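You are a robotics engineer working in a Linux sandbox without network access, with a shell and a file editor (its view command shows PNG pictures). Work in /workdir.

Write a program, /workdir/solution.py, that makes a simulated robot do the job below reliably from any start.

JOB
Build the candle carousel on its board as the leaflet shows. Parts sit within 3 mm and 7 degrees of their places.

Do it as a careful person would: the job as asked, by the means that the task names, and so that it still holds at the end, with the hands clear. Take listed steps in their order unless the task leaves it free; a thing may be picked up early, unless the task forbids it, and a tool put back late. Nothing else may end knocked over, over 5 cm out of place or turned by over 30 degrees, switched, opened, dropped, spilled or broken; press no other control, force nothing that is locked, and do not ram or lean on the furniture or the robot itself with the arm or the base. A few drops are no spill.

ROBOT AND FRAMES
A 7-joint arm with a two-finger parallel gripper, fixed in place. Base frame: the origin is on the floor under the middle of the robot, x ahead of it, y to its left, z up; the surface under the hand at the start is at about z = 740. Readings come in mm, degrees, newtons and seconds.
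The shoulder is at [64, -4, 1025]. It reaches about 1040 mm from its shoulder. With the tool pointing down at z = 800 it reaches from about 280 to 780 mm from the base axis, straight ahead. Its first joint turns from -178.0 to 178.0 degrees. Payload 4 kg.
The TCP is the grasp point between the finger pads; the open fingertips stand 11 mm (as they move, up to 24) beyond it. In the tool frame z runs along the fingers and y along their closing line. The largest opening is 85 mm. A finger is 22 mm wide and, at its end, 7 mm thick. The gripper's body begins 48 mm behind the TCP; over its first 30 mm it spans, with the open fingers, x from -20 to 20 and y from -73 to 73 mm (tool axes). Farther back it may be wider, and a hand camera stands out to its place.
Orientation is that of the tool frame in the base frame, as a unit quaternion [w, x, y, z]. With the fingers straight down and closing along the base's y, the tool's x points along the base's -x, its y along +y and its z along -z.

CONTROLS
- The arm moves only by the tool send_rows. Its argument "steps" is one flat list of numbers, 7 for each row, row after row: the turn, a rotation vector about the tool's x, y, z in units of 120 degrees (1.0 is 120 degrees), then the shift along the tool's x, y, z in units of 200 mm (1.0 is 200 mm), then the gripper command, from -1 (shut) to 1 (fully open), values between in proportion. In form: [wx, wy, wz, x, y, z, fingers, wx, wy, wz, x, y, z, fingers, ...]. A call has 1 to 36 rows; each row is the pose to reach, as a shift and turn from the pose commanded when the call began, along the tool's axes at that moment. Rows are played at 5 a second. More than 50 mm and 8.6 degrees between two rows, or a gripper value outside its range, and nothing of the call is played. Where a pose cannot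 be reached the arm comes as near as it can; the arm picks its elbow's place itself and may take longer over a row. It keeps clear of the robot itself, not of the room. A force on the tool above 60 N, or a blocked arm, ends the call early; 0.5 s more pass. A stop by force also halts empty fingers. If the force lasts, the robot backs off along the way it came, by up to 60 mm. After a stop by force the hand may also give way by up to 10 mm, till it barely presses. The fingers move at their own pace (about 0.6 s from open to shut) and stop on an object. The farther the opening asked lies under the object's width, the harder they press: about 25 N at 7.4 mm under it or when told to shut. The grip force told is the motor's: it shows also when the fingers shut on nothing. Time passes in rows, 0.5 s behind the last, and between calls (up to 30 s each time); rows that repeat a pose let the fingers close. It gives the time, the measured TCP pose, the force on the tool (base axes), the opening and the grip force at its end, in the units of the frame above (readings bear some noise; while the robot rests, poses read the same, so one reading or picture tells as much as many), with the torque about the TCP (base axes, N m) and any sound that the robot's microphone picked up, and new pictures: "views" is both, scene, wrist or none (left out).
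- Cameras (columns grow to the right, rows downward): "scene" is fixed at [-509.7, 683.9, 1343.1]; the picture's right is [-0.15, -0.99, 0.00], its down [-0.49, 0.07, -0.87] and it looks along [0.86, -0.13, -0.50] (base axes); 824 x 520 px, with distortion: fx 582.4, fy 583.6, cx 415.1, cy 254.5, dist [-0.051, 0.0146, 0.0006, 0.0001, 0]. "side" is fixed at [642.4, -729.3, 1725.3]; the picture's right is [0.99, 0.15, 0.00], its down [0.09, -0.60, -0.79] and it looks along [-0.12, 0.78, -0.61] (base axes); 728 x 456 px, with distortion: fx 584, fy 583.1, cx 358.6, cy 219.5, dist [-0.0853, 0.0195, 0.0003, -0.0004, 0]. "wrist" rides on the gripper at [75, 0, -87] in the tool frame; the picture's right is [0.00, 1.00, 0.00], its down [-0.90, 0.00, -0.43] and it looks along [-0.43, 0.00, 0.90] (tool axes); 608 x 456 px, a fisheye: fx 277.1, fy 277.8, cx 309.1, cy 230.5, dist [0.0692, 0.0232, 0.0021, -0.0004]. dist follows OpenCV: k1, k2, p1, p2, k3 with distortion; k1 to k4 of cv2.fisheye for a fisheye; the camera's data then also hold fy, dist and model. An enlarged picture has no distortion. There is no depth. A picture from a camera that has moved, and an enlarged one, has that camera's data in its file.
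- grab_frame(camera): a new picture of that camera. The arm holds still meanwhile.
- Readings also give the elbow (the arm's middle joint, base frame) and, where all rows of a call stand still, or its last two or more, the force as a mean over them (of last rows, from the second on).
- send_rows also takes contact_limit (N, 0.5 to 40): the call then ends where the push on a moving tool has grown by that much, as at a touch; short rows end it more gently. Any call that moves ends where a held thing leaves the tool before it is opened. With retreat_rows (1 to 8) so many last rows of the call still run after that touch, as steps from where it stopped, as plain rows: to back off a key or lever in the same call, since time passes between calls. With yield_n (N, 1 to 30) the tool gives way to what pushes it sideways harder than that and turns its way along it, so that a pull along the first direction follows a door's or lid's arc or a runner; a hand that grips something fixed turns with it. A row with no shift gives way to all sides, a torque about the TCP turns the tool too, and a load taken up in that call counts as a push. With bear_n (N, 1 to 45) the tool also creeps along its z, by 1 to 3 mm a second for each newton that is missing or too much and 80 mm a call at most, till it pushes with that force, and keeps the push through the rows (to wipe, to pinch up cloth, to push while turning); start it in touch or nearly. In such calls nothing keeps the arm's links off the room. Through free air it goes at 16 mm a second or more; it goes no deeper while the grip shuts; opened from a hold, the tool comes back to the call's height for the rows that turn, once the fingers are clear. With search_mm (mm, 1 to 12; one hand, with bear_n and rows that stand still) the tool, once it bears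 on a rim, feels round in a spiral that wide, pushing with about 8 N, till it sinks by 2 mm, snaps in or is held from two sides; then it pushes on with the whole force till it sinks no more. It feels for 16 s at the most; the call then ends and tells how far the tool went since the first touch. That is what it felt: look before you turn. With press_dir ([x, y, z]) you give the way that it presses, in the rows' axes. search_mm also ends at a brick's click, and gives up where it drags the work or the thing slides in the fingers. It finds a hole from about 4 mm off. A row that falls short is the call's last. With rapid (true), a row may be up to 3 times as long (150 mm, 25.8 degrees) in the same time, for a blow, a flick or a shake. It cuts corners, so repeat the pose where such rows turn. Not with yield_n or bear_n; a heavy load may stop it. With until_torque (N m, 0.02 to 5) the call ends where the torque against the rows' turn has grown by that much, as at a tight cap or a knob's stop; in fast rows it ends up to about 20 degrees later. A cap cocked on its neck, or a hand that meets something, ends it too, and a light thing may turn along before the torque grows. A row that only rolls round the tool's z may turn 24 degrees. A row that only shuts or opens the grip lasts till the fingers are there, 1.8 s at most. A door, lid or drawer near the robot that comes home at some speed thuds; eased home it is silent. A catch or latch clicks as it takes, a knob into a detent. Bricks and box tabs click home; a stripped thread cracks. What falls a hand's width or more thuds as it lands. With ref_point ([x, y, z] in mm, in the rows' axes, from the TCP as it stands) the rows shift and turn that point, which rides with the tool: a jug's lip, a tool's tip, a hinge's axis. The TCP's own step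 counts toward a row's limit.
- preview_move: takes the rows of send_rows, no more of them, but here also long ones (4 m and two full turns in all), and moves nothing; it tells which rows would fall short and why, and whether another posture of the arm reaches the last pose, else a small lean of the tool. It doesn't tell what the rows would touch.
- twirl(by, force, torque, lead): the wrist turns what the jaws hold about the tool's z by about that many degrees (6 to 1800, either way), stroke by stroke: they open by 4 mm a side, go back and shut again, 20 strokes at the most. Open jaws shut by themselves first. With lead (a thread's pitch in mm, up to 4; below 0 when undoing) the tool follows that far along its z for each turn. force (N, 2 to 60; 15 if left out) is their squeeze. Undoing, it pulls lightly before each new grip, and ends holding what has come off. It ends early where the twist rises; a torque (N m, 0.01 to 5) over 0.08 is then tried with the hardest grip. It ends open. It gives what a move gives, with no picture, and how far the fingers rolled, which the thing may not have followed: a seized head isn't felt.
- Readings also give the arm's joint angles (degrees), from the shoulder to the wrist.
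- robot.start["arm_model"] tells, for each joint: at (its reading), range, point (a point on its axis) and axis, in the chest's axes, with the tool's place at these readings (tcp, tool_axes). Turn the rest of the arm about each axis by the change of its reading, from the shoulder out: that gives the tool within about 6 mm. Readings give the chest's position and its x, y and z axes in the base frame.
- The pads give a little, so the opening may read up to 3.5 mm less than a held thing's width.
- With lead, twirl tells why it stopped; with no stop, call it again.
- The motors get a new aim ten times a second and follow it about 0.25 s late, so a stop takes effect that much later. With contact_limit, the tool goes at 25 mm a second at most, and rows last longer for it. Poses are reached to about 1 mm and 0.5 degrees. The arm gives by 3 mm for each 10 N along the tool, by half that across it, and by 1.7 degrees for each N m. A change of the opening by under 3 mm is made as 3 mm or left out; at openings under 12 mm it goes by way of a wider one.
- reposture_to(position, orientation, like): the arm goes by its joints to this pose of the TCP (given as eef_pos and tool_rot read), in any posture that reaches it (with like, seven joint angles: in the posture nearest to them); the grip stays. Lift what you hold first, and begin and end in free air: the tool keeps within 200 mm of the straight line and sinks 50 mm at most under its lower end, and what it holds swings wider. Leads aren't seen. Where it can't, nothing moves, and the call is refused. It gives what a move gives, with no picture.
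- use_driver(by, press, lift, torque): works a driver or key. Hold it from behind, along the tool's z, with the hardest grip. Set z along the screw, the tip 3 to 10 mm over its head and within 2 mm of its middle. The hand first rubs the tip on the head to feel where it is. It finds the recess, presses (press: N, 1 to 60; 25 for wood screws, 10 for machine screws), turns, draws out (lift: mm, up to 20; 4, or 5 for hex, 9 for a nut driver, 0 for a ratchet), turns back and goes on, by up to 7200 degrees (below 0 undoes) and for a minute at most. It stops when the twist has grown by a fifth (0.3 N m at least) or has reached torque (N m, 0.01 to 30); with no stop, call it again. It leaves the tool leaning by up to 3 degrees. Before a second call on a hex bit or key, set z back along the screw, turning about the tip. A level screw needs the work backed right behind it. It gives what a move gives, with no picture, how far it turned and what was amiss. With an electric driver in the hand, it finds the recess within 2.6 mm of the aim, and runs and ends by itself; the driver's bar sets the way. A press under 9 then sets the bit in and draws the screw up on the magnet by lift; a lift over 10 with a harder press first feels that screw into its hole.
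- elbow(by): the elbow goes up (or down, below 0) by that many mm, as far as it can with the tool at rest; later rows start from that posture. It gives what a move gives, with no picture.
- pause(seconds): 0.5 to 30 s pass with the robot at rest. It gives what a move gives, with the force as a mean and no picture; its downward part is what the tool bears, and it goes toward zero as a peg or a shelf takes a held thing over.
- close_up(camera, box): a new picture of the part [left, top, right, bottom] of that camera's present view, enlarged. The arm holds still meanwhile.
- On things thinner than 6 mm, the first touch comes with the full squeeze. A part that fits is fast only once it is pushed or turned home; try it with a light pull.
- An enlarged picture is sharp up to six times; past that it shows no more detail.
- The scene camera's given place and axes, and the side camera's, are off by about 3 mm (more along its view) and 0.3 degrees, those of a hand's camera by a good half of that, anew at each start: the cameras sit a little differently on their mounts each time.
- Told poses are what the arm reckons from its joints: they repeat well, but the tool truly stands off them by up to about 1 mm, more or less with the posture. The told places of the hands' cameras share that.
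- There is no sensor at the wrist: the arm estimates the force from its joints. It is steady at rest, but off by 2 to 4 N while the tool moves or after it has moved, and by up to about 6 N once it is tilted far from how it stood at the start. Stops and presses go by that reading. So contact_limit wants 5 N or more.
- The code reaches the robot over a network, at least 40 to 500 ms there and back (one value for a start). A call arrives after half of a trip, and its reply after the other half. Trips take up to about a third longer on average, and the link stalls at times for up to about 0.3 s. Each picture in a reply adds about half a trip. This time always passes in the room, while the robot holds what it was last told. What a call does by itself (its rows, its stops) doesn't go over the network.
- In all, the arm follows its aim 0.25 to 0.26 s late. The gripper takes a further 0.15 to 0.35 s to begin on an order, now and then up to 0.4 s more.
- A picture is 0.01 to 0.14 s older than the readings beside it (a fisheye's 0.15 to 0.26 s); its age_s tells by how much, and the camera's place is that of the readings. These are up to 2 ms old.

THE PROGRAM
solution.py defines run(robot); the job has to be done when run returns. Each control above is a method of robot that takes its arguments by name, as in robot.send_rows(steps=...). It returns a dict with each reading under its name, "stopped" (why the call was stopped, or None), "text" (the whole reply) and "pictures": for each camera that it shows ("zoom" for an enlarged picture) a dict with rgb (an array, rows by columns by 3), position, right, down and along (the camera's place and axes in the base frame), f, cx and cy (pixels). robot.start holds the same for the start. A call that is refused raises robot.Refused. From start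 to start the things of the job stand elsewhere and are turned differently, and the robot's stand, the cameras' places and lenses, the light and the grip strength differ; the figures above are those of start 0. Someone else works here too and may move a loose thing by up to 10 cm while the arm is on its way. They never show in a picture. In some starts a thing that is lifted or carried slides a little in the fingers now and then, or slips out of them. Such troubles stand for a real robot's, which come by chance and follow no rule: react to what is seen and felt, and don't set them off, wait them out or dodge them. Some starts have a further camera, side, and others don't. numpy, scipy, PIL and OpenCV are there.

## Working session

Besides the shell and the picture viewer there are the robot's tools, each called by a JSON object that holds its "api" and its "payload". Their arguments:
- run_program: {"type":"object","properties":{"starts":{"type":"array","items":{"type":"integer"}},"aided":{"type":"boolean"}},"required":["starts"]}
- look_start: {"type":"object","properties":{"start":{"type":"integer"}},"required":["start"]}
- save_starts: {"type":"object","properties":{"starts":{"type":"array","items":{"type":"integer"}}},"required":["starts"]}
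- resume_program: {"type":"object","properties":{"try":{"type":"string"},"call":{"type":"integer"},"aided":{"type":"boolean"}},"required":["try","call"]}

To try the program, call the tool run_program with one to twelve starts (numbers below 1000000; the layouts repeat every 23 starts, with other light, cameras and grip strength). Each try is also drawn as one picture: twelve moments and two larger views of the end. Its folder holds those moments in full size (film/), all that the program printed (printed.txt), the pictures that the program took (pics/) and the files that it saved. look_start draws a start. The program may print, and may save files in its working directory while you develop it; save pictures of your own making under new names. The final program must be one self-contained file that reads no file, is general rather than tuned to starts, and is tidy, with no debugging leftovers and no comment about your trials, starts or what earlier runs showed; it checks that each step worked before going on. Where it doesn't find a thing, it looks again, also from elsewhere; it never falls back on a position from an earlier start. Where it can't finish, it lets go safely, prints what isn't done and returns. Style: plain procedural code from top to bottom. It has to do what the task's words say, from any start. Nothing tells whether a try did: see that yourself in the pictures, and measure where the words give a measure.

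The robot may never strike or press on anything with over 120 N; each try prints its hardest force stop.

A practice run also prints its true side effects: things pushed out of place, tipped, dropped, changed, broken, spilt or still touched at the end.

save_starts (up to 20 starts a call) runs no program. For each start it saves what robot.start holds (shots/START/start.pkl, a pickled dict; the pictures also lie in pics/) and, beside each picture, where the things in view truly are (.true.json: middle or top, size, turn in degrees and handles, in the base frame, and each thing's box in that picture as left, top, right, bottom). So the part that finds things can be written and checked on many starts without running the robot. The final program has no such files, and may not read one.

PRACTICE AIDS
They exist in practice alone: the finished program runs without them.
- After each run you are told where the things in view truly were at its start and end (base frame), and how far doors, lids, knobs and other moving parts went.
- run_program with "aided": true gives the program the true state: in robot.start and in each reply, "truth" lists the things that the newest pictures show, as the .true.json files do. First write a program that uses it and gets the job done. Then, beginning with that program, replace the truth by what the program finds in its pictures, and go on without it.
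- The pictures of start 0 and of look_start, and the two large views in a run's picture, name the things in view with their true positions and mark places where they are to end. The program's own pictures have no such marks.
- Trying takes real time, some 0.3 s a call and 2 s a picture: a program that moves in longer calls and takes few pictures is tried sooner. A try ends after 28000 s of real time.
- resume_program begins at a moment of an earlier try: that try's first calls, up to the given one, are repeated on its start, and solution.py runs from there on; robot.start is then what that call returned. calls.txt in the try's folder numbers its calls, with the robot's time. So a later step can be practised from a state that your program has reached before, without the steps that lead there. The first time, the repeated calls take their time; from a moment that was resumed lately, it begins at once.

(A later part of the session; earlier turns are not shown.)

```bash
cd /workdir && cp -r src src_012
dev/lg 012_start6 | sed -n '/seat post go 1/,$p' | cut -c1-170 | head -150
```

```text
=== seat post go 1 t 418.2 cpu 50.05
inspect post [169.69 114.97 63.41] tilt 0.13 score 0.88 0.91 moved 1.23 #55
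plan post 0.53 (0.53, 0.0, 0.0) spare 10.0 tilts 0.13 0.02 tcp in part [-0. 0. 132.51]
last look post painted 0.89 share 0.89 moved 0.33 #56
held post score 0.86 (0.0,) tip moved [-0.65 -0.68 0.04] [0.31 -0.33 0.03] #57
built base share 0.9 moved [-0.03 0.56 -0.06] [0. -0. -0.1] yaw -0.09 at [-0.37 -0.27 -0.06] tilt 0.02 #58
held post score 0.81 (0.0,) tip moved [0.06 0.32 0.07] [-0.15 0.04 -0.05] #59
insert post (0.0, 0.0) height 0.89 force [-0.6, -0.9, 6.4] side [0.09 0.65]
seated post share 0.77 painted 0.9 off [-0.26 -0.2 0.22] tilt 0.16 yaw 0.74 #60
=== seat post go 1 t 453.5 cpu 51.86
inspect post [234.53 115.05 63.2 ] tilt 0.12 score 0.8 0.89 moved 1.71 #61
plan post 0.53 (0.53, 0.0, 0.0) spare 10.0 tilts 0.12 0.02 tcp in part [-0. 0. 132.51]
last look post painted 0.89 share 0.88 moved 0.2 #62
held post score 0.85 (0.0,) tip moved [-0.13 -0.12 0.47] [0.03 -0.07 0.03] #63
built base share 0.82 moved [-0.17 -0.25 0.09] [-0. -0. 0.07] yaw -0.02 at [-0.32 -0.57 0.03] tilt 0.02 #64
held post score 0.75 (0.0,) tip moved [0.09 0. 0.07] [-0.01 0.01 0.06] #65
insert post (0.0, 0.0) height 0.62 force [-0.3, -1.5, 6.1] side [1.15 1.36]
seated post share 0.84 painted 0.89 off [0.29 0.08 1.15] tilt 0.1 yaw -0.1 #66
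=== seat beam go 1 t 489.9 cpu 53.4
inspect beam [185.01 -74.83 -11.9 ] tilt 0.13 score 0.97 0.96 moved 2.0 #67
plan beam 0.68 (0.4, 0.11, 0.17) spare 10.0 tilts 0.13 0.02 tcp in part [-0. 0. 27.71]
last look beam painted 0.99 share 0.89 moved 0.47 #68
held beam score 0.82 (0.0,) tip moved [0.01 -0.2 0.76] [-0.01 0.05 -0.08] #69
built base share 0.85 moved [0.27 0.08 -0.04] [0. -0. 0.] yaw -0.02 at [-0.18 -0.31 -0.02] tilt 0.02 #70
held beam score 0.63 (0.0,) tip moved [-0.17 0.05 -0.91] [-0.06 -0.13 -0.02] #71
insert beam (0.0, 0.0) height 0.77 force [-0.2, -0.3, 4.7] side [0.3 0.63]
seated beam share 0.78 painted 0.88 off [0.29 0.47 0.02] tilt 0.3 yaw -0.07 #72
=== seat spindle go 1 t 536.3 cpu 59.21
inspect spindle [159.77 48.49 -0.31] tilt 88.17 score 0.91 0.89 moved 5.22 #73
plan spindle 2.76 (0.25, 0.67, 1.84) spare 10.0 tilts 28.17 60.0 tcp in part [-15.06 0. 171.2 ]
last look spindle painted 0.96 share 0.9 moved 0.37 #74
held spindle score 0.95 (0.0,) tip moved [0.02 0.14 -0.4 ] [-0.08 0.47 0.09] #75
built beam share 0.93 moved [1.82 0.5 0.2 ] [-0.02 -0.02 0.04] yaw 0.02 at [0.74 1.33 115.18] tilt 0.01 #76
held spindle score 0.82 (0.0,) tip moved [-0.45 -0.17 0.41] [0.07 -0.22 -0.13] #77
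insert spindle (0.0, 0.0) height 0.78 force [2.2, -2.8, 9.6] side [-0.68 -0.57]
seated spindle share 0.9 painted 0.86 off [-0.03 -0.78 0.89] tilt 0.47 yaw -0.13 #78
=== seat hub go 1 t 594.1 cpu 61.51
inspect hub [-187.92 -29.05 9.41] tilt 0.22 score 0.95 0.96 moved 2.66 #79
plan hub 0.56 (0.35, 0.04, 0.17) spare 10.0 tilts 0.22 0.01 tcp in part [-0. -0. 45.]
last look hub painted 0.99 share 0.97 moved 0.28 #80
held hub score 0.91 (0.0,) tip moved [-0.03 -0.04 0.31] [-0.03 -0.15 0. ] #81
built spindle share 0.96 moved [-0.92 -0.04 0.02] [0.28 -0.4 -0. ] yaw -0.02 at [0.16 0.65 18.2 ] tilt 0.5 #82
held hub score 0.92 (0.0,) tip moved [0.03 0. -0.04] [-0.02 -0.03 0. ] #83
insert hub (0.0, 0.0) height 0.76 force [0.2, -0.8, 6.2] side [0.35 0.43]
 turn share 0.94 by -0.07
built hub share 0.92 moved [-0.05 -0.17 0.08] [-0.05 0.11 -0.07] yaw -0.09 at [-0.03 -0.75 166.28] tilt 0.38 #84
seated hub share 0.94 painted 1.0 off [0.19 0.1 0.83] tilt 0.32 yaw -0.15 #85
=== seat vane go 1 t 635.9 cpu 63.86
inspect vane [-125.31 82.37 -0.43] tilt 2.02 score 0.94 0.95 moved 2.53 #86
plan vane 1.06 (0.59, 0.2, 0.27) spare 10.0 tilts 16.26 14.95 tcp in part [14.55 0. 30.45]
last look vane painted 0.99 share 0.96 moved 0.59 #87
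held vane score 0.96 (0.0,) tip moved [0.43 -0.03 0.6 ] [-0.19 0.84 0.28] #88
 turn share 0.95 by -0.13
built hub share 0.97 moved [0.05 0.72 0.18] [-0.09 0.03 -0.13] yaw -0.22 at [-0.5 -0.21 166.46] tilt 0.31 #89
held vane score 0.95 (0.0,) tip moved [0.13 -0.09 -0.07] [-0.1 0.04 0.08] #90
insert vane (0.0, 0.0) height -0.41 force [-0.5, -1.2, 2.7] side [0.4 -0.31]
 turn share 0.94 by -0.16
built hub share 0.97 moved [0.44 0.22 0.03] [-0.02 0.21 -0.16] yaw -0.38 at [-0.35 0.26 166.49] tilt 0.14 #91
seated vane share 0.96 painted 1.0 off [-0.54 -0.16 0.5 ] tilt 2.83 yaw -0.21 #92
=== seat vane go 1 t 676.5 cpu 66.17
inspect vane [-171.2 82.22 -0.88] tilt 2.26 score 0.95 0.95 moved 2.02 #93
plan vane 0.77 (0.48, 0.08, 0.2) spare 10.0 tilts 2.26 0.14 tcp in part [8. 0. 30.65]
last look vane painted 0.99 share 0.95 moved 0.45 #94
held vane score 0.96 (0.0,) tip moved [-0.07 -0.07 0.24] [-0.34 0.11 -0.05] #95
 turn share 0.91 by -0.1
built hub share 0.89 moved [-0.22 -0.89 0.12] [0.2 0.34 -0.1 ] yaw -0.48 at [0.12 -0.52 166.61] tilt 0.42 #96
held vane score 0.95 (0.0,) tip moved [-0.03 -0.14 -0.28] [-0.05 0. 0.1 ] #97
insert vane (0.0, 0.0) height -0.47 force [-1.9, -0.3, 5.4] side [0.27 0.3 ]
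 turn share 0.91 by 0.13
built hub share 0.87 moved [-0.97 0.14 -0.02] [-0.09 -0.19 0.13] yaw -0.35 at [-0.66 -1.11 166.59] tilt 0.25 #98
seated vane share 0.97 painted 1.0 off [0.67 -0.42 -0.17] tilt 1.06 yaw -0.34 #99
=== seat vane go 1 t 718.1 cpu 67.97
inspect vane [-216.95 82.55 -0.85] tilt 2.36 score 0.96 0.97 moved 1.76 #100
plan vane 1.06 (0.7, 0.08, 0.29) spare 10.0 tilts 2.36 0.25 tcp in part [13. 0. 30.65]
last look vane painted 1.0 share 0.92 moved 0.59 #101
held vane score 0.95 (0.0,) tip moved [0.28 -0. 1.13] [-0.86 1.2 -0.03] #102
 turn share 0.56 by -0.01
built hub share 0.95 moved [0.56 0.33 0.06] [0.11 -0.4 -0.01] yaw -0.37 at [-0.5 -0.48 166.66] tilt 0.47 #103
held vane score 0.95 (0.0,) tip moved [-0.65 -0.03 0.34] [0.51 -2.57 0.14] #104
insert vane (0.0, 0.0) height -1.36 force [-1.1, -1.8, 2.4] side [0.31 -0.92]
 turn share 0.79 by 0.24
built hub share 0.95 moved [1.57 1.2 0.03] [-0.17 0.03 0.24] yaw -0.12 at [-0.25 1.48 166.69] tilt 0.33 #105
seated vane share 0.88 painted 0.75 off [-0.72 -0.59 -0.91] tilt 0.44 yaw -0.79 #106
=== seat vane go 1 t 764.6 cpu 70.4
inspect vane [-271.22 -102.86 -6.01] tilt 80.39 score 0.88 0.9 moved 2.36 #107
plan vane 6.96 (1.3, 0.34, 5.32) spare 10.0 tilts 23.16 49.51 tcp in part [11.85 -24.83 6. ]
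last look vane painted 0.96 share 0.92 moved 0.47 #108
held vane score 0.9 (0.0,) tip moved [-0.02 -0.06 -0.08] [1.84 -0.07 -0.41] #109
held vane score 0.7 (0.0,) tip moved [-0.01 -0.07 0.11] [-0.2 0.23 -0.25] #110
laid vane 1.25
=== seat vane go 2 t 808.0 cpu 80.51
inspect vane [-278.97 -95.88 -6.26] tilt 80.5 score 0.89 0.9 moved 12.48 #111
plan vane 7.42 (1.3, 0.32, 5.79) spare 10.0 tilts 23.21 49.51 tcp in part [11.85 -24.83 6. ]
last look vane painted 0.98 share 0.93 moved 0.52 #112
held vane score 0.73 (0.0,) tip moved [0. -0.09 0.12] [-0.02 0.32 -0.45] #113
held vane score 0.91 (0.0,) tip moved [-0.02 0.18 0.06] [0.61 -0.15 0.12] #114
laid vane 1.52
=== seat vane go 3 t 853.0 cpu 90.49
inspect vane [-293.75 -96.96 -10.78] tilt 35.16 score 0.94 0.94 moved 3.71 #115
plan vane 1.83 (0.61, 0.68, 0.54) spare 10.0 tilts 35.16 0.33 tcp in part [13. 0. 29.15]
last look vane painted 0.99 share 0.79 moved 0.89 #116
held vane score 0.9 (0.0,) tip moved [-0.07 -0.2 0.36] [-0.81 0.08 0.46] #117
 turn share 0.68 by -0.82
built hub share 0.93 moved [-0.21 -0.5 0.13] [-0.56 0.78 -0.82] yaw -0.94 at [-0.04 0.98 166.82] tilt 0.63 #118
held vane score 0.9 (0.0,) tip moved [-0.07 0.4 0.66] [-1.54 0.7 -0.37] #119
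insert vane (0.0, 0.0) height -0.84 force [-0.7, -1.8, 3.8] side [-0.24 -0.28]
 turn share 0.77 by 0.46
built hub share 0.91 moved [-1.65 -0.96 -0.05] [0.11 -0.47 0.46] yaw -0.49 at [-0.52 -0.87 166.76] tilt 0.28 #120
seated vane share 0.93 painted 0.97 off [0.78 0.39 0.06] tilt 2.47 yaw -0.63 #121
=== seat vane go 1 t 898.9 cpu 92.49
inspect vane [-309.05 82.72 -0.7 ] tilt 2.59 score 0.91 0.92 moved 1.16 #122
plan vane 1.04 (0.7, 0.08, 0.26) spare 10.0 tilts 2.59 0.28 tcp in part [13. 0. 30.65]
last look vane painted 0.98 share 0.86 moved 0.76 #123
held vane score 0.94 (0.0,) tip moved [-0.27 -0.03 0.75] [-1. -0.19 -0.07] #124
 turn share 0.61 by -0.05
built hub share 0.93 moved [-0.35 0.54 0.1 ] [0.47 -0.39 -0.05] yaw -0.54 at [-1.16 -0.73 166.86] tilt 0.42 #125
held vane score 0.95 (0.0,) tip moved [-0.11 -0. -0.22] [-0.52 -0.15 0.04] #126
insert vane (0.0, 0.0) height 0.61 force [-0.3, -1.2, 6.5] side [0.46 0.97]
 turn share 0.68 by -0.37
built hub share 0.84 moved [1.16 1.52 -0.04] [-0.47 0.34 -0.37] yaw -0.92 at [-1.41 1.17 166.82] tilt 0.28 #127
seated vane share 0.93 painted 0.99 off [-0.61 -1.05 -0.91] tilt 0.48 yaw -0.85 #128
=== seat vane go 1 t 948.7 cpu 94.77
inspect vane [-354.82 82.08 -0.81] tilt 2.26 score 0.97 0.98 moved 2.07 #129
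plan vane 1.64 (1.08, 0.29, 0.27) spare 10.0 tilts 2.26 0.28 tcp in part [13. 0. 30.65]
last look vane painted 1.0 share 0.94 moved 0.38 #130
held vane score 0.82 (0.0,) tip moved [-0.04 0.26 0.52] [-1.94 0.01 -0.12] #131
 turn share 0.71 by 0.07
built hub share 0.85 moved [-0.27 -0.39 0.06] [-0.11 0.04 0.07] yaw -0.84 at [-1.33 0.7 166.89] tilt 0.4 #132
held vane score 0.58 (10.0,) tip moved [-11.53 0.37 4.71] [-0.03 -39.97 0.24] #133
insert vane (0.0, 0.0) height -1.0 force [0.4, -2.7, 1.3] side [0.15 0.25]
 turn share 0.58 by -0.79
built hub share 0.75 moved [4. 5.22 -0.03] [-0.04 0.31 -0.79] yaw -1.63 at [-2.21 7.22 166.86] tilt 0.54 #134
seated vane share 0.13 painted 0.09 off [-2.07 0.46 -0.08] tilt 0.11 yaw -0.57 #135
 turn share 0.62 by 0.36
built hub share 0.78 moved [0.03 0.04 0.08] [-0.7 0.36 0.36] yaw -1.27 at [-2.22 7.27 166.93] tilt 1.33 #136
seated vane share 0.1 painted 0.05 off [-2.04 0.64 -1.44] tilt 1.42 yaw 0.73 #137
 turn share 0.69 by 0.15
built hub share 0.84 moved [0.02 -0.16 0.21] [-1.24 0.9 0.15] yaw -1.11 at [-2.1 7.17 167.15] tilt 2.86 #138
seated vane share 0.09 painted 0.03 off [-0.81 0.75 3.07] tilt 1.72 yaw 0.1 #139
TROUBLE the vane does not sit right #140
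built base share 0.8 moved [0.28 0.22 0.53] [-0. 0. 0.01] yaw -0.0 at [-0.14 0.04 0.51] tilt 0.02 #141
 scanned 0.9 0.9 -120.0
 turn share 0.9 by -0.17
built turntable share 0.93 moved [-0.3 -0.92 -0.28] [0.08 0.05 -0.17] yaw 29.1 at [0.08 -0.24 -9.31] tilt 0.14 #142
 scanned 0.69 0.7 0.0
 turn share 0.69 by 0.01
built hub share 0.79 moved [-0.28 -0.21 -0.53] [-0.13 -0.02 0.01] yaw -1.09 at [-2.1 7.17 167.14] tilt 2.96 #143
 turn share 0.73 by 0.08
built hub share 0.79 moved [0.02 -0.03 -0.07] [-0.14 0. 0.08] yaw -1.0 at [-2.06 7.17 167.07] tilt 3.08 #144
seated vane share 0.82 painted 0.71 off [0.19 -0.26 -0.3 ] tilt 2.98 yaw -0.85 #145
```

View /workdir/runs/012_start6/film.png

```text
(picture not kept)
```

```bash
cd /workdir && cat dev/show.py && python dev/show.py 012_start6 131 132 133 133r 135 135r && dev/lg 012_start6 | sed -n '/#145/,$p' | cut -c1-170 | grep -v "turn share\|scanned" | head -90
```

```text
# usage: show.py run idx... -> v/s.png
import sys,glob
exec(open('/workdir/dev/lib.py').read())
np.set_printoptions(suppress=True,precision=2,linewidth=250)
def kit():
    import os
    describe_kit(); return S['kinds']
K=kit()
def load(run,i):
    D=pickle.load(open(glob.glob(f'/workdir/runs/{run}/keep/{int(i):03d}_*')[0],'rb'))
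    S['mount'],S['grey']=D['mount'],D['grey']
    vs=[]
    for v in D['views']:
        v=dict(v,levels=[cv2.imdecode(v['jpg'],1)],maps={})
        for _ in range(3): v['levels'].append(cv2.pyrDown(v['levels'][-1]))
        vs.append(v)
    D['views']=vs; D['things']=[dict(t,kind=K[t['name']],seat=None,tries=0) for t in D['things']]
    return D
if __name__=='__main__' and sys.argv[0].endswith('show.py'):
    ims=[]; run=sys.argv[1]; f=1; cols=3
    for a in sys.argv[2:]:
        if a.startswith('f='): f=float(a[2:]); continue
        if a.startswith('c='): cols=int(a[2:]); continue
        if '_start' in a: run=a; continue
        raw=a.endswith('r'); D=load(run,a.rstrip('r'))
        for v in D['views']:
            im=draw(v,[] if raw else [t for t in D['things'] if t['name']!='racks'])
            cv2.putText(im,f"{run[4:]} {a} {D['tag']}",(4,14),0,.5,(0,255,255),1,cv2.LINE_AA); ims.append(im)
    sheet(ims,'/workdir/v/s.png',min(cols,len(ims)),f)
seated vane share 0.82 painted 0.71 off [0.19 -0.26 -0.3 ] tilt 2.98 yaw -0.85 #145
built hub share 0.79 moved [0.01 -0. -0.02] [-0.05 -0. -0.08] yaw -1.08 at [-2.05 7.17 167.04] tilt 3.12 #146
seated vane share 0.9 painted 0.97 off [0.58 0.04 0.4 ] tilt 2.31 yaw -0.95 #147
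built hub share 0.8 moved [-0.01 -0.02 0.01] [-0.01 -0.01 0.12] yaw -0.97 at [-2.04 7.15 167.05] tilt 3.13 #148
seated vane share 0.78 painted 0.92 off [-0.14 -0.82 0.66] tilt 3.03 yaw -0.89 #149
built hub share 0.78 moved [0.03 0.02 -0. ] [0.02 -0.04 -0.33] yaw -1.3 at [-2.04 7.19 167.05] tilt 3.09 #150
seated vane share 0.94 painted 0.95 off [0.53 -0.35 0.29] tilt 2.89 yaw -0.81 #151
built hub share 0.79 moved [-0.02 -0. -0. ] [0. 0.05 0.3 ] yaw -1.0 at [-2.05 7.17 167.05] tilt 3.11 #152
seated vane share 0.78 painted 0.8 off [-0.67 0.04 0.41] tilt 3.48 yaw -0.95 #153
built hub share 0.79 moved [-0. -0. -0.01] [-0.02 0.01 -0.06] yaw -1.06 at [-2.05 7.17 167.04] tilt 3.13 #154
seated hub share 0.8 painted 0.93 off [4.81 7.93 0.27] tilt 3.67 yaw -1.12 #155
seated spindle share 0.8 painted 0.88 off [0.34 2.79 0.71] tilt 3.4 yaw -0.42 #156
seated beam share 0.86 painted 0.88 off [3.02 3.87 0.72] tilt 5.18 yaw -0.08 #157
seated post share 0.9 painted 0.99 off [1.5 1.27 1.38] tilt 1.85 yaw -0.9 #158
seated post share 0.91 painted 0.99 off [1.3 1.65 1.5 ] tilt 2.09 yaw -4.12 #159
built turntable share 0.93 moved [0.02 0. -0.07] [-0.02 0.02 0.12] yaw 29.22 at [0.09 -0.23 -9.37] tilt 0.12 #160
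seated tree share 0.9 painted 0.96 off [0.15 0.32 -0.5 ] tilt 0.55 yaw -0.03 #161
built turntable share 0.93 moved [0.01 0. -0.02] [-0.01 0. -0.16] yaw 29.06 at [0.1 -0.22 -9.39] tilt 0.11 #162
seated tree share 0.85 painted 0.81 off [0.3 0.52 -1.5 ] tilt 0.87 yaw -0.46 #163
built turntable share 0.93 moved [0. 0. -0.] [-0. 0. 0.] yaw 29.06 at [0.1 -0.22 -9.39] tilt 0.11 #164
seated tree share 0.96 painted 0.94 off [0.79 0.27 -1.11] tilt 0.93 yaw -0.96 #165
built turntable share 0.93 moved [0. -0. -0.] [-0. -0. 0.02] yaw 29.08 at [0.1 -0.22 -9.39] tilt 0.11 #166
seated turntable share 0.9 painted 0.52 off [-0.28 -0.52 0.54] tilt 0.34 yaw 1.13 #167
seated tealight share 0.89 painted 0.9 off [0.73 0.86 0.6 ] tilt 3.68 yaw 0.28 #168
seated tealight share 0.87 painted 0.92 off [0. 0.39 1.1 ] tilt 4.23 yaw -0.26 #169
seated tealight share 0.9 painted 0.86 off [1. -0.01 0.1 ] tilt 3.43 yaw 0.4 #170
seated tealight share 0.8 painted 0.91 off [0.46 0.49 -0.1 ] tilt 4.59 yaw -0.16 #171
built hub share 0.85 moved [-0.37 -0.08 0.3 ] [-0.14 0.11 -0. ] yaw -1.06 at [-2.26 6.85 167.34] tilt 3.31 #172
straighten hub 1.05 [-3.33 -6.31 -0. ]
plan hub 4.04 (1.06, 1.49, 1.49) spare 10.0 tilts 3.31 3.31 tcp in part [-0. -0. 53.5]
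last look hub painted 0.96 share 0.81 moved 0.63 #173
built base share 0.84 moved [-0.16 0.43 0.1 ] [-0. 0. 0.03] yaw 0.03 at [-0.56 0.23 0.61] tilt 0.02 #174
built turntable share 0.93 moved [-0.01 -0.13 -0.25] [0.07 -0.08 0.09] yaw 29.21 at [-0.23 -0.13 -9.55] tilt 0.2 #175
built hub share 0.77 moved [3.98 5.32 -0.21] [0.33 0.4 -0.07] yaw 0.08 at [-1.83 7.28 167.01] tilt 3.12 #176
built hub share 0.77 moved [0.02 0.01 -0.07] [-0.06 -0.01 0.07] yaw 0.15 at [-1.82 7.3 166.94] tilt 3.16 #177
seated vane share 0.81 painted 0.73 off [0.16 -0.38 -0.26] tilt 3.07 yaw 0.09 #178
built hub share 0.78 moved [-0.01 -0.01 -0.01] [-0.02 0.02 -0.02] yaw 0.13 at [-1.81 7.29 166.94] tilt 3.19 #179
seated vane share 0.93 painted 0.97 off [0.45 0.06 0.37] tilt 2.46 yaw 0.2 #180
built hub share 0.78 moved [-0.02 0.01 -0. ] [-0.02 0.04 0.13] yaw 0.26 at [-1.83 7.28 166.93] tilt 3.23 #181
seated vane share 0.77 painted 0.92 off [0.15 -0.82 0.76] tilt 2.47 yaw 0.33 #182
built hub share 0.77 moved [0.05 0. -0.01] [0. -0.06 -0.36] yaw -0.1 at [-1.8 7.32 166.92] tilt 3.19 #183
seated vane share 0.95 painted 0.93 off [0.47 -0.42 0.31] tilt 3.15 yaw 0.28 #184
built hub share 0.78 moved [-0.03 -0.01 -0. ] [-0.01 0.02 0.29] yaw 0.19 at [-1.81 7.29 166.92] tilt 3.21 #185
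seated vane share 0.75 painted 0.82 off [-0.58 0. 0.46] tilt 2.52 yaw 0.14 #186
built hub share 0.78 moved [-0. -0. 0.01] [0.02 -0.01 -0.06] yaw 0.13 at [-1.81 7.29 166.94] tilt 3.19 #187
seated hub share 0.77 painted 0.93 off [5.29 7.25 0.19] tilt 3.74 yaw 0.79 #188
seated spindle share 0.8 painted 0.89 off [0.69 2.46 0.44] tilt 3.1 yaw -0.23 #189
seated beam share 0.86 painted 0.89 off [3.02 3.5 0.45] tilt 5.37 yaw 0.0 #190
seated post share 0.88 painted 1.0 off [1.53 1. 1.2 ] tilt 1.66 yaw -0.07 #191
seated post share 0.91 painted 0.97 off [1.38 1.42 1.14] tilt 1.91 yaw -4.9 #192
built turntable share 0.93 moved [0.03 -0. -0.07] [-0.02 0. 0.09] yaw 29.3 at [-0.2 -0.12 -9.61] tilt 0.18 #193
seated tree share 0.91 painted 0.97 off [0.21 0.31 -0.46] tilt 0.46 yaw 0.16 #194
built turntable share 0.93 moved [-0. 0. -0.01] [-0.01 0.02 -0.14] yaw 29.16 at [-0.21 -0.11 -9.63] tilt 0.17 #195
seated tree share 0.82 painted 0.86 off [0.25 0.61 -1.34] tilt 0.99 yaw -0.15 #196
built turntable share 0.93 moved [0. -0.01 -0. ] [-0.01 -0. 0.03] yaw 29.19 at [-0.2 -0.11 -9.63] tilt 0.16 #197
seated tree share 0.96 painted 0.93 off [0.8 0.23 -1.06] tilt 0.87 yaw -0.86 #198
built turntable share 0.93 moved [-0. -0. 0.] [-0. -0. 0.] yaw 29.19 at [-0.2 -0.12 -9.63] tilt 0.15 #199
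seated turntable share 0.89 painted 0.47 off [-0.29 -0.71 0.17] tilt 0.39 yaw 0.94 #200
seated tealight share 0.92 painted 0.91 off [0.6 0.83 0.29] tilt 3.54 yaw 0.22 #201
seated tealight share 0.84 painted 0.95 off [0.67 0.59 0.32] tilt 3.76 yaw 0.11 #202
seated tealight share 0.9 painted 0.86 off [1.02 -0.1 -0.16] tilt 3.17 yaw 0.36 #203
seated tealight share 0.81 painted 0.95 off [0.24 0.48 -0.23] tilt 1.92 yaw 0.13 #204
built hub share 0.75 moved [-0.37 -0.4 0.2 ] [-0.17 0.05 -0.12] yaw 0.01 at [-1.79 6.74 167.14] tilt 3.36 #205
straighten hub 0.02 [-3.75 -5.47 -0. ]
plan hub 4.04 (1.06, 1.49, 1.49) spare 10.0 tilts 3.36 3.36 tcp in part [-0. -0. 53.5]
last look hub painted 0.93 share 0.83 moved 0.5 #206
built base share 0.84 moved [0.01 -0.08 0.18] [-0. 0. -0.03] yaw -0.0 at [-0.49 0.17 0.79] tilt 0.02 #207
built turntable share 0.93 moved [-0. -0.16 -0.02] [-0.09 0.07 0.05] yaw 29.21 at [-0.03 -0.28 -9.47] tilt 0.04 #208
built hub share 0.78 moved [3.95 5.32 -0.39] [0.25 0.23 0.13] yaw 0.1 at [-1.71 7.07 167.19] tilt 3.15 #209
built hub share 0.78 moved [0.02 -0.01 -0.07] [-0.08 0.02 0.08] yaw 0.18 at [-1.69 7.07 167.11] tilt 3.23 #210
seated vane share 0.81 painted 0.71 off [0.43 -0.28 -0.27] tilt 3.23 yaw 0.05 #211
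built hub share 0.79 moved [0. -0.01 -0.02] [-0.04 0. -0.08] yaw 0.1 at [-1.69 7.07 167.1 ] tilt 3.26 #212
seated vane share 0.89 painted 0.96 off [0.66 -0.02 0.31] tilt 2.54 yaw 0.1 #213
built hub share 0.78 moved [0. 0.01 0. ] [0.02 0.01 0.08] yaw 0.18 at [-1.69 7.08 167.1 ] tilt 3.25 #214
seated vane share 0.78 painted 0.9 off [0. -0.64 0.71] tilt 2.51 yaw 0.28 #215
built hub share 0.77 moved [0.04 -0.01 -0.01] [0. -0.06 -0.32] yaw -0.13 at [-1.66 7.1 167.09] tilt 3.22 #216
seated vane share 0.95 painted 0.96 off [0.58 -0.4 0.19] tilt 3.15 yaw 0.22 #217
built hub share 0.78 moved [-0.02 0.01 0.01] [0.01 0.02 0.3 ] yaw 0.17 at [-1.68 7.09 167.1 ] tilt 3.23 #218
seated vane share 0.81 painted 0.89 off [-0.68 -0.03 0.43] tilt 3.45 yaw 0.07 #219
built hub share 0.78 moved [0. -0.01 0. ] [0.01 -0.02 -0.08] yaw 0.09 at [-1.68 7.09 167.1 ] tilt 3.21 #220
seated hub share 0.78 painted 0.94 off [5.35 7.21 0.08] tilt 3.76 yaw 0.49 #221
seated spindle share 0.77 painted 0.89 off [0.74 2.34 0.51] tilt 3.27 yaw -0.19 #222
seated beam share 0.86 painted 0.88 off [3.13 3.43 0.34] tilt 5.2 yaw -0.02 #223
seated post share 0.87 painted 1.0 off [1.64 0.9 1.04] tilt 1.73 yaw -0.14 #224
seated post share 0.92 painted 0.96 off [1.41 1.44 1.04] tilt 1.88 yaw -5.32 #225
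built turntable share 0.93 moved [0. -0.01 -0.01] [-0.01 -0. 0.03] yaw 29.24 at [-0.02 -0.29 -9.48] tilt 0.03 #226
seated tree share 0.9 painted 0.97 off [0.19 0.28 -0.46] tilt 0.38 yaw 0.15 #227
built turntable share 0.93 moved [0. -0. -0.] [-0.01 0. -0.12] yaw 29.12 at [-0.02 -0.29 -9.48] tilt 0.02 #228
seated tree share 0.83 painted 0.85 off [0.25 0.55 -1.42] tilt 1.21 yaw -0.39 #229
built turntable share 0.93 moved [-0. 0.01 -0. ] [0.01 0. 0.05] yaw 29.17 at [-0.02 -0.28 -9.48] tilt 0.03 #230
```

View /workdir/v/s.png

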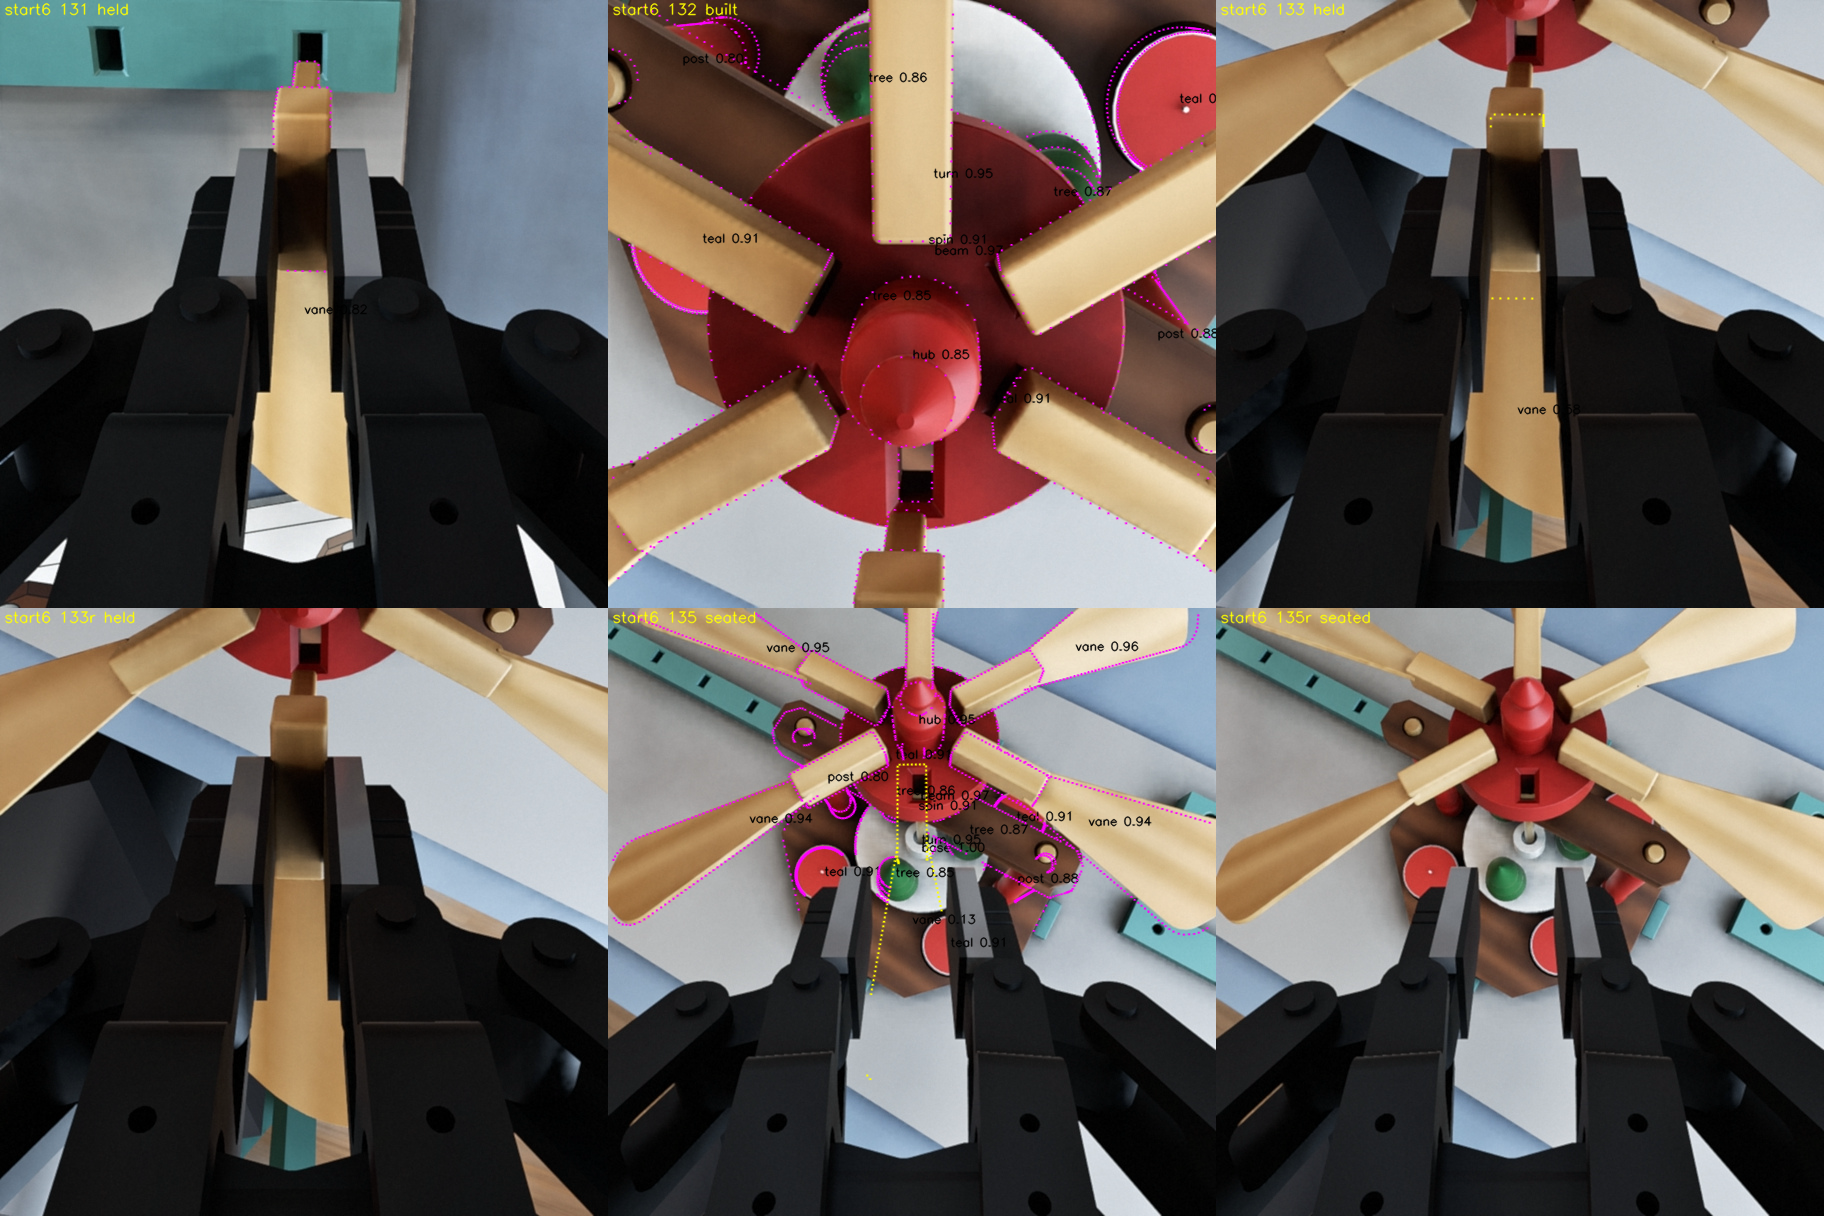

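```bash
cd /workdir && cat dev/t_held.py; cat > dev/lg2 <<'E'
#!/bin/bash
# lg2 RUN: lg without the routine lines
/workdir/dev/lg $1 | awk '
/turn share|scanned/ {next}
/^last look/ && $7>0.7 && $5>0.7 {next}
/^seated/ && $4>0.7 && $6>0.6 && $2!="hub" {next}
/^built/ && $4>0.7 && $2!="hub" {next}
{print}' | cut -c1-165
E
chmod +x dev/lg2; dev/lg2 012_start1 | sed -n '/seat beam go 1/,$p'
```

```text
# offline re-run of measure_held on kept views: t_held.py name run...
exec(open('/workdir/dev/state.py').read())
W=dict(tealight=37.8,tree=22.6,turntable=20,post=17,beam=24,spindle=8,hub=18,vane=10)
for run in sys.argv[2:]:
    run,_,ids=run.partition(':')
    for f in sorted(glob.glob(f'runs/{run}/keep/*_held.pkl')):
        i=int(f.split('/')[-1][:3])
        if ids and str(i) not in ids.split(','): continue
        if pickle.load(open(f,'rb'))['things'][0]['name']!=sys.argv[1]: continue
        D=restore(run,i); v=D['views'][0]; t=D['things'][0]
        S['held']=t; S['tool']=v['tool']; close_view=lambda *a:v; VERB[0]=1
        S['reading']=dict(opening=v['opening'],grasp_force=20); S['hold']=W[t['name']]
        print(run[4:],i,'was',round(t['score'],2),end=' '); measure_held()
=== seat beam go 1 t 728.2 cpu 61.88
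inspect beam [184.97 -74.95 -11.95] tilt 0.11 score 0.97 0.97 moved 1.45 #81
plan beam 0.65 (0.4, 0.06, 0.18) spare 10.0 tilts 0.11 0.02 tcp in part [-0. 0. 27.71]
last look beam painted 0.06 share 0.1 moved 0.07 #82
TROUBLE the beam is not seen where it was
=== seat beam go 2 t 748.6 cpu 64.84
inspect beam [185.74 -76.3 -7.77] tilt 1.72 score 0.01 0.13 moved 4.67 #83 #84
TROUBLE the beam is not where it was seen
=== seat beam go 3 t 757.0 cpu 66.28
inspect beam [242.82 -89.64 -11.67] tilt 0.33 score 0.96 0.98 moved 2.04 #85
plan beam 0.88 (0.4, 0.3, 0.18) spare 10.0 tilts 0.33 0.02 tcp in part [-0. 0. 27.71]
held beam score 0.85 (0.0,) tip moved [-0.07 -0.24 0.07] [0.02 -0.89 -0.13] #87
held beam score 0.73 (0.0,) tip moved [-0.13 0.05 -0.14] [-0.06 -0.04 -0.02] #89
insert beam (0.0, 0.0) height 0.39 force [-0.2, 1.5, 5.3] side [0.89 -0.29]
=== seat spindle go 1 t 803.3 cpu 67.67
inspect spindle [257.73 251.19 -16.63] tilt 83.32 score 0.75 0.76 moved 2.85 #91
plan spindle 3.68 (0.76, 0.17, 2.75) spare 10.0 tilts 16.39 6.56 tcp in part [19.61 0. 100. ]
held spindle score 0.82 (0.0,) tip moved [0.11 0.11 -0.33] [-0.01 -0.52 -0.05] #93
held spindle score 0.94 (0.0,) tip moved [0.09 -0.31 1. ] [-0.02 0.44 0.09] #94
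laid spindle -0.01
=== seat spindle go 2 t 851.0 cpu 70.98
inspect spindle [-305.84 -86.58 -5.57] tilt 83.66 score 0.95 0.97 moved 4.42 #95
plan spindle 2.55 (0.42, 1.02, 1.1) spare 10.0 tilts 38.66 44.99 tcp in part [-13.69 0. 176.19]
held spindle score 0.95 (0.0,) tip moved [-0.01 1. 0.35] [-0.25 0.08 0.34] #97
TROUBLE the spindle has slipped out of the fingers #98
seated turntable share 0.86 painted 0.52 off [0.36 -0.09 -0.53] tilt 0.75 yaw 0.95 #111
=== seat spindle go 3 t 919.4 cpu 93.61
inspect spindle [-293.32 -71.67 -5.17] tilt 83.61 score 0.98 0.97 moved 1.06 #116
plan spindle 2.68 (0.42, 1.15, 1.1) spare 10.0 tilts 38.61 44.98 tcp in part [-13.69 0. 176.19]
held spindle score 0.97 (0.0,) tip moved [-0.34 -0.81 0.41] [0.18 0.33 -0.12] #118
held spindle score 0.77 (0.0,) tip moved [-0.1 0.43 0.26] [-0.11 -0.08 0.12] #120
insert spindle (0.0, 0.0) height -0.31 force [-1.3, 1.1, 4.0] side [0.14 0.41]
seated spindle share 0.65 painted 0.56 off [0.4 -0.1 0.02] tilt 0.1 yaw 0.14 #121
=== seat hub go 1 t 994.0 cpu 95.23
inspect hub [-157.86 -31.12 9.2 ] tilt 0.13 score 0.96 0.98 moved 1.37 #122
plan hub 0.54 (0.35, 0.01, 0.18) spare 10.0 tilts 0.13 0.02 tcp in part [-0. -0. 45.]
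held hub score 0.93 (0.0,) tip moved [0.25 -0.1 0.38] [-0.11 0.21 0.3 ] #124
held hub score 0.93 (0.0,) tip moved [0.06 0.01 -0.13] [-0. -0.02 0.06] #126
insert hub (0.0, 0.0) height 0.57 force [-1.1, 0.7, 5.5] side [0.42 0.49]
built hub share 0.83 moved [-0.39 -0.7 0.08] [0.07 -0.07 0.02] yaw 0.18 at [0.24 -1.27 166.07] tilt 0.28 #127
seated hub share 0.94 painted 0.99 off [-0.32 -0.55 0.88] tilt 0.74 yaw 0.0 #128
=== seat vane go 1 t 1042.5 cpu 97.78
inspect vane [-124.7 83.1 -1.16] tilt 1.99 score 0.93 0.95 moved 2.1 #129
plan vane 1.08 (0.59, 0.24, 0.25) spare 10.0 tilts 16.34 14.83 tcp in part [14.55 0. 30.45]
held vane score 0.95 (0.0,) tip moved [0.21 -0.23 0.4 ] [0.46 0.87 0.02] #131
built hub share 0.93 moved [-0.04 0.66 0.19] [0.05 -0.16 0.12] yaw 0.29 at [-0.25 -0.84 166.26] tilt 0.45 #132
held vane score 0.93 (0.0,) tip moved [0.11 -0.15 -0.08] [0.06 0.11 0.15] #133
insert vane (0.0, 0.0) height -0.52 force [0.4, 0.8, 1.3] side [0.79 0.46]
built hub share 0.96 moved [1.56 -0.17 -0. ] [0.18 0.34 0.08] yaw 0.37 at [0.96 0.14 166.26] tilt 0.29 #134
=== seat vane go 1 t 1093.8 cpu 101.45
inspect vane [-170.86 83.17 -1.07] tilt 2.13 score 0.94 0.95 moved 1.56 #136
plan vane 0.78 (0.48, 0.08, 0.21) spare 10.0 tilts 2.13 0.29 tcp in part [8. 0. 30.65]
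held vane score 0.93 (0.0,) tip moved [-0.07 -0.03 0.21] [-0.48 -0.03 -0.04] #138
built hub share 0.9 moved [0.07 -0.25 0.13] [0.36 0.41 -0. ] yaw 0.37 at [1.2 0.01 166.39] tilt 0.7 #139
held vane score 0.94 (0.0,) tip moved [0.01 -0.06 0.53] [-0.59 0.19 0.02] #140
insert vane (0.0, 0.0) height -1.23 force [0.6, 1.2, 1.4] side [-0.03 0.1 ]
built hub share 0.86 moved [-1.48 -0.01 -0. ] [0.01 -0.17 -0.11] yaw 0.26 at [0.16 -1.04 166.39] tilt 0.65 #141
=== seat vane go 1 t 1142.0 cpu 103.56
inspect vane [-216.51 83.14 -1.3 ] tilt 2.18 score 0.95 0.97 moved 1.44 #143
plan vane 1.08 (0.7, 0.11, 0.27) spare 10.0 tilts 2.18 0.65 tcp in part [13. 0. 30.65]
held vane score 0.92 (0.0,) tip moved [0.08 -0.16 0.05] [0.03 0.15 -0.11] #145
built hub share 0.93 moved [0.41 0.13 0.1 ] [0.07 -0.66 -0.17] yaw 0.09 at [0.35 -0.66 166.49] tilt 0.88 #146
held vane score 0.82 (0.0,) tip moved [0.04 -0.01 -0.32] [-0.04 0.11 0.05] #147
insert vane (0.0, 0.0) height -0.32 force [0.7, 0.8, 3.1] side [0.41 -0.47]
built hub share 0.95 moved [1.6 0.75 0.08] [-0.13 0.55 0.28] yaw 0.37 at [0.96 1. 166.57] tilt 0.57 #148
seated vane share 0.62 painted 0.43 off [-0.04 -0.46 0.85] tilt 0.79 yaw -0.21 #149
built hub share 0.92 moved [-0.02 -0.08 0.12] [-0. 0.16 -0.14] yaw 0.23 at [1. 0.93 166.69] tilt 0.6 #150
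seated vane share 0.62 painted 0.4 off [-0.49 -0.84 0.26] tilt 3.32 yaw -0.03 #151
built hub share 0.92 moved [-0. -0.12 0.02] [-0.31 0.03 -0.2 ] yaw 0.03 at [1.08 0.85 166.7 ] tilt 0.33 #152
seated vane share 0.65 painted 0.48 off [-0.49 -0.78 0.26] tilt 3.11 yaw -0.07 #153
TROUBLE the vane does not sit right #154
built hub share 0.75 moved [1.25 6.07 -0.49] [-2.39 -1.66 -131.66] yaw -131.78 at [-2.29 5.53 166.3 ] tilt 2.18 #157
built hub share 0.78 moved [-0.04 -0.12 -0.18] [-0.63 0.25 0.21] yaw -131.59 at [-2.23 5.42 166.12] tilt 2.85 #158
seated vane share 0.5 painted 0.46 off [-0.53 0.71 -0.42] tilt 2.59 yaw -132.43 #159
built hub share 0.82 moved [0.09 0.29 0.04] [0.02 -0.16 -0.15] yaw -131.73 at [-2.37 5.69 166.16] tilt 2.78 #160
built hub share 0.78 moved [-0.1 -0.31 -0.05] [-0.17 0.16 -0.43] yaw -132.16 at [-2.22 5.4 166.11] tilt 2.99 #162
built hub share 0.78 moved [-0.01 -0. -0.01] [-0.01 0.03 0.24] yaw -131.92 at [-2.22 5.39 166.1 ] tilt 3.01 #164
seated hub share 0.77 painted 0.9 off [3.55 7.39 -0.06] tilt 3.12 yaw -132.06 #165
straighten turntable -4.96 [0.41 0.04 0. ]
TROUBLE no grip to set the turntable straight
straighten turntable -4.9 [0.19 0.17 0. ]
TROUBLE no grip to set the turntable straight
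```

```bash
cd /workdir && grep -n -A16 "^straighten" runs/012_start6/log.txt | grep -A100 -m1 straighten | head -0; awk '/^straighten/{n++} n==1' runs/012_start6/log.txt | grep -v "^   kept" | head -22 | cut -c1-210
```

```text
straighten hub 1.05 [-3.33 -6.31 -0.  ]
plan hub 4.04 (1.06, 1.49, 1.49) spare 10.0 tilts 3.31 3.31 tcp in part [-0.  -0.  53.5]
travel [ 334.02  308.15 1081.14] [ 356.09  375.89 1034.37] 1034.37 [51.91 26.42  0.   74.29  0.46 82.57  6.79]
reading 1091.0 [ 355.51  376.83 1034.1 ] [-0.1, -1.0, 0.6] 28.1 0.1 [51.6, 26.6, -0.4, 74.1, 0.6, 82.6, 6.5] None []
   aim error [-0.6  0.9 -0.3] 0.22 10 {}
last look hub painted 0.96 share 0.81 moved 0.63
reading 1092.4 [ 356.21  376.13 1026.1 ] [0.1, -1.1, 0.7] 28.1 0.2 [51.8, 26.6, -0.5, 75.6, 1.1, 80.9, 6.7] None []
   aim error [-0.2  1.1 -0.3] 0.26 2 {}
reading 1095.0 [354.71 373.43 988.7 ] [-1.0, -0.8, 1.4] 28.1 0.1 [51.2, 27.7, -0.8, 80.7, 0.8, 74.9, 6.8] None []
   aim error [-0.2  0.4 -0.9] 0.2 10 {'contact_limit': 10}
reading 1096.7 [354.81 373.43 988.7 ] [-0.9, -0.8, 1.4] 17.3 30.9 [51.2, 27.7, -0.8, 80.7, 0.8, 74.9, 6.8] None []
   aim error [-0.1  0.4 -0.9] 0.2 3 {}
reading 1098.7 [351.51 367.43 989.8 ] [-0.5, 0.0, 1.0] 17.3 30.9 [50.8, 26.6, -1.2, 82.4, 0.9, 74.0, 8.0] None []
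   aim error [-0.1  0.7  0.2] 0.33 7 {'contact_limit': 15}
reading 1100.3 [351.51 367.43 988.6 ] [-0.2, -0.5, 0.5] 28.3 0.1 [50.8, 26.6, -1.2, 82.5, 0.9, 73.8, 8.0] None []
   aim error [-0.1  0.7 -1. ] 0.33 3 {}
reading 1102.6 [ 352.11  369.43 1034.6 ] [-0.2, 0.3, -0.2] 28.3 0.0 [50.8, 25.2, -1.4, 76.2, 0.9, 81.6, 7.9] None []
   aim error [-0.8  0.5  0.1] 0.33 8 {}
travel [ 352.93  368.9  1034.49] [ 207.54  302.66 1091.7 ] 1034.49 [ 98.97  -9.63   0.   120.68  44.08  64.39  63.98]
reading 1107.8 [ 207.51  302.83 1090.9 ] [2.6, -3.2, 3.1] 28.3 0.0 [70.7, -10.1, -22.9, 120.3, 40.0, 59.7, 69.3] None []
   aim error [-0.   0.2 -0.8] 0.27 22 {}
reading 1108.7 [ 207.51  302.83 1090.9 ] [2.6, -3.2, 3.0] 28.3 0.1 [70.7, -10.1, -22.9, 120.3, 40.0, 59.7, 69.3] None ['out of reach, approached as far as the arm can: row 1']
```

```bash
cd /workdir && python dev/show.py 012_start1 149 149r 153r 154 f=0.75 c=4 && awk '/kept 153/{f=1} f' runs/012_start1/log.txt | grep -v "^   kept\|   try\|aim error" | head -24 | cut -c1-200
```

```text
TROUBLE the vane does not sit right
travel [ 415.6   318.59 1078.31] [466.45 362.91 971.32] 971.32 [ 36.78  38.8    0.    65.26  -8.69  80.92 -94.63]
reading 1211.1 [469.56 363.06 976.8 ] [3.9, 2.7, 6.9] 20.9 2.7 [51.0, 39.9, 29.0, 65.8, -25.8, 84.5, -83.1] None []
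reading 1212.9 [469.66 363.16 976.7 ] [3.4, 2.7, 5.8] 20.9 1.9 [46.1, 38.9, 19.0, 65.5, -19.9, 82.8, -87.2] None ['out of reach, approached as far as the arm can: row 1']
reading 1214.2 [469.56 363.16 976.7 ] [3.6, 2.8, 5.7] 20.9 2.1 [46.1, 38.9, 19.0, 65.5, -19.9, 82.8, -87.2] None []
travel [468.63 363.02 975.16] [414.74 454.77 937.11] 937.11 [  62.02   53.67    0.     46.52   19.13   95.47 -143.24]
reading 1217.9 [413.46 457.76 948.3 ] [2.1, 5.9, 22.0] 17.6 2.8 [74.1, 54.7, 33.4, 47.0, -4.1, 94.2, -130.7] None []
reading 1219.5 [413.76 458.76 948.1 ] [2.3, 8.3, 21.2] 18.0 3.4 [71.2, 53.8, 24.5, 46.7, 2.4, 94.1, -134.2] None ['out of reach, approached as far as the arm can: row 1']
reading 1220.9 [413.86 459.16 948.  ] [2.6, 8.9, 20.6] 18.0 3.7 [71.2, 53.7, 24.5, 46.7, 2.4, 94.0, -134.2] None []
travel [413.85 456.86 944.94] [273.76 389.23 855.37] 1030.37 [  93.69   48.      0.    103.33   55.91   69.   -133.25]
reading 1228.3 [269.56 385.46 847.3 ] [-0.6, 2.1, 1.2] 19.6 0.0 [97.2, 48.3, 5.4, 103.9, 52.4, 65.1, -130.8] None []
found vane True []
found vane True []
found vane True [(array([-83.,  95., 130.]), np.float64(0.63)), (array([-28., 114., 113.]), np.float64(0.57))]
travel [270.82 386.59 849.72] [ 153.1   391.16 1005.58] 849.72 [ 107.94   34.54    0.     92.8    42.76   91.71 -121.17]
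reading 1240.6 [ 152.66  389.96 1004.4 ] [-1.0, 2.3, 0.3] 19.6 0.0 [100.1, 35.1, -11.9, 92.8, 46.4, 95.4, -125.1] None []
travel [ 153.1   391.16 1005.58] [ 275.59  249.21 1109.33] 1005.58 [  51.35  -19.34    0.    117.79    3.29   50.99 -114.82]
reading 1245.8 [ 276.86  249.06 1107.9 ] [-0.3, 1.2, 0.1] 19.6 0.0 [57.7, -18.9, 4.9, 117.5, 5.6, 51.6, -117.0] None []
travel [ 276.48  249.11 1108.33] [ 433.06  175.81 1092.55] 1092.55 [ -2.78  17.17  -0.    91.17 -38.53  86.62 -88.43]
reading 1250.5 [ 433.36  175.16 1091.5 ] [0.6, 1.3, 0.4] 19.6 0.0 [26.8, 19.9, 41.3, 92.1, -47.6, 95.9, -78.7] None []
reading 1252.1 [ 433.46  174.96 1091.4 ] [-0.2, 1.1, -0.3] 19.6 0.0 [15.7, 18.0, 25.3, 91.7, -44.0, 91.8, -82.6] None ['out of reach, approached as far as the arm can: row 1']
reading 1253.4 [ 433.36  175.16 1091.4 ] [-0.3, 1.0, -0.3] 19.6 0.0 [15.8, 18.0, 25.4, 91.7, -44.0, 91.8, -82.6] None []
built base share 0.84 moved [-0.33 -0.38  0.09] [-0.    0.   -0.12] yaw 0.04 at [-0.18 -0.7   0.01] tilt 0.02
   scanned 0.85 0.86 -120.0
```

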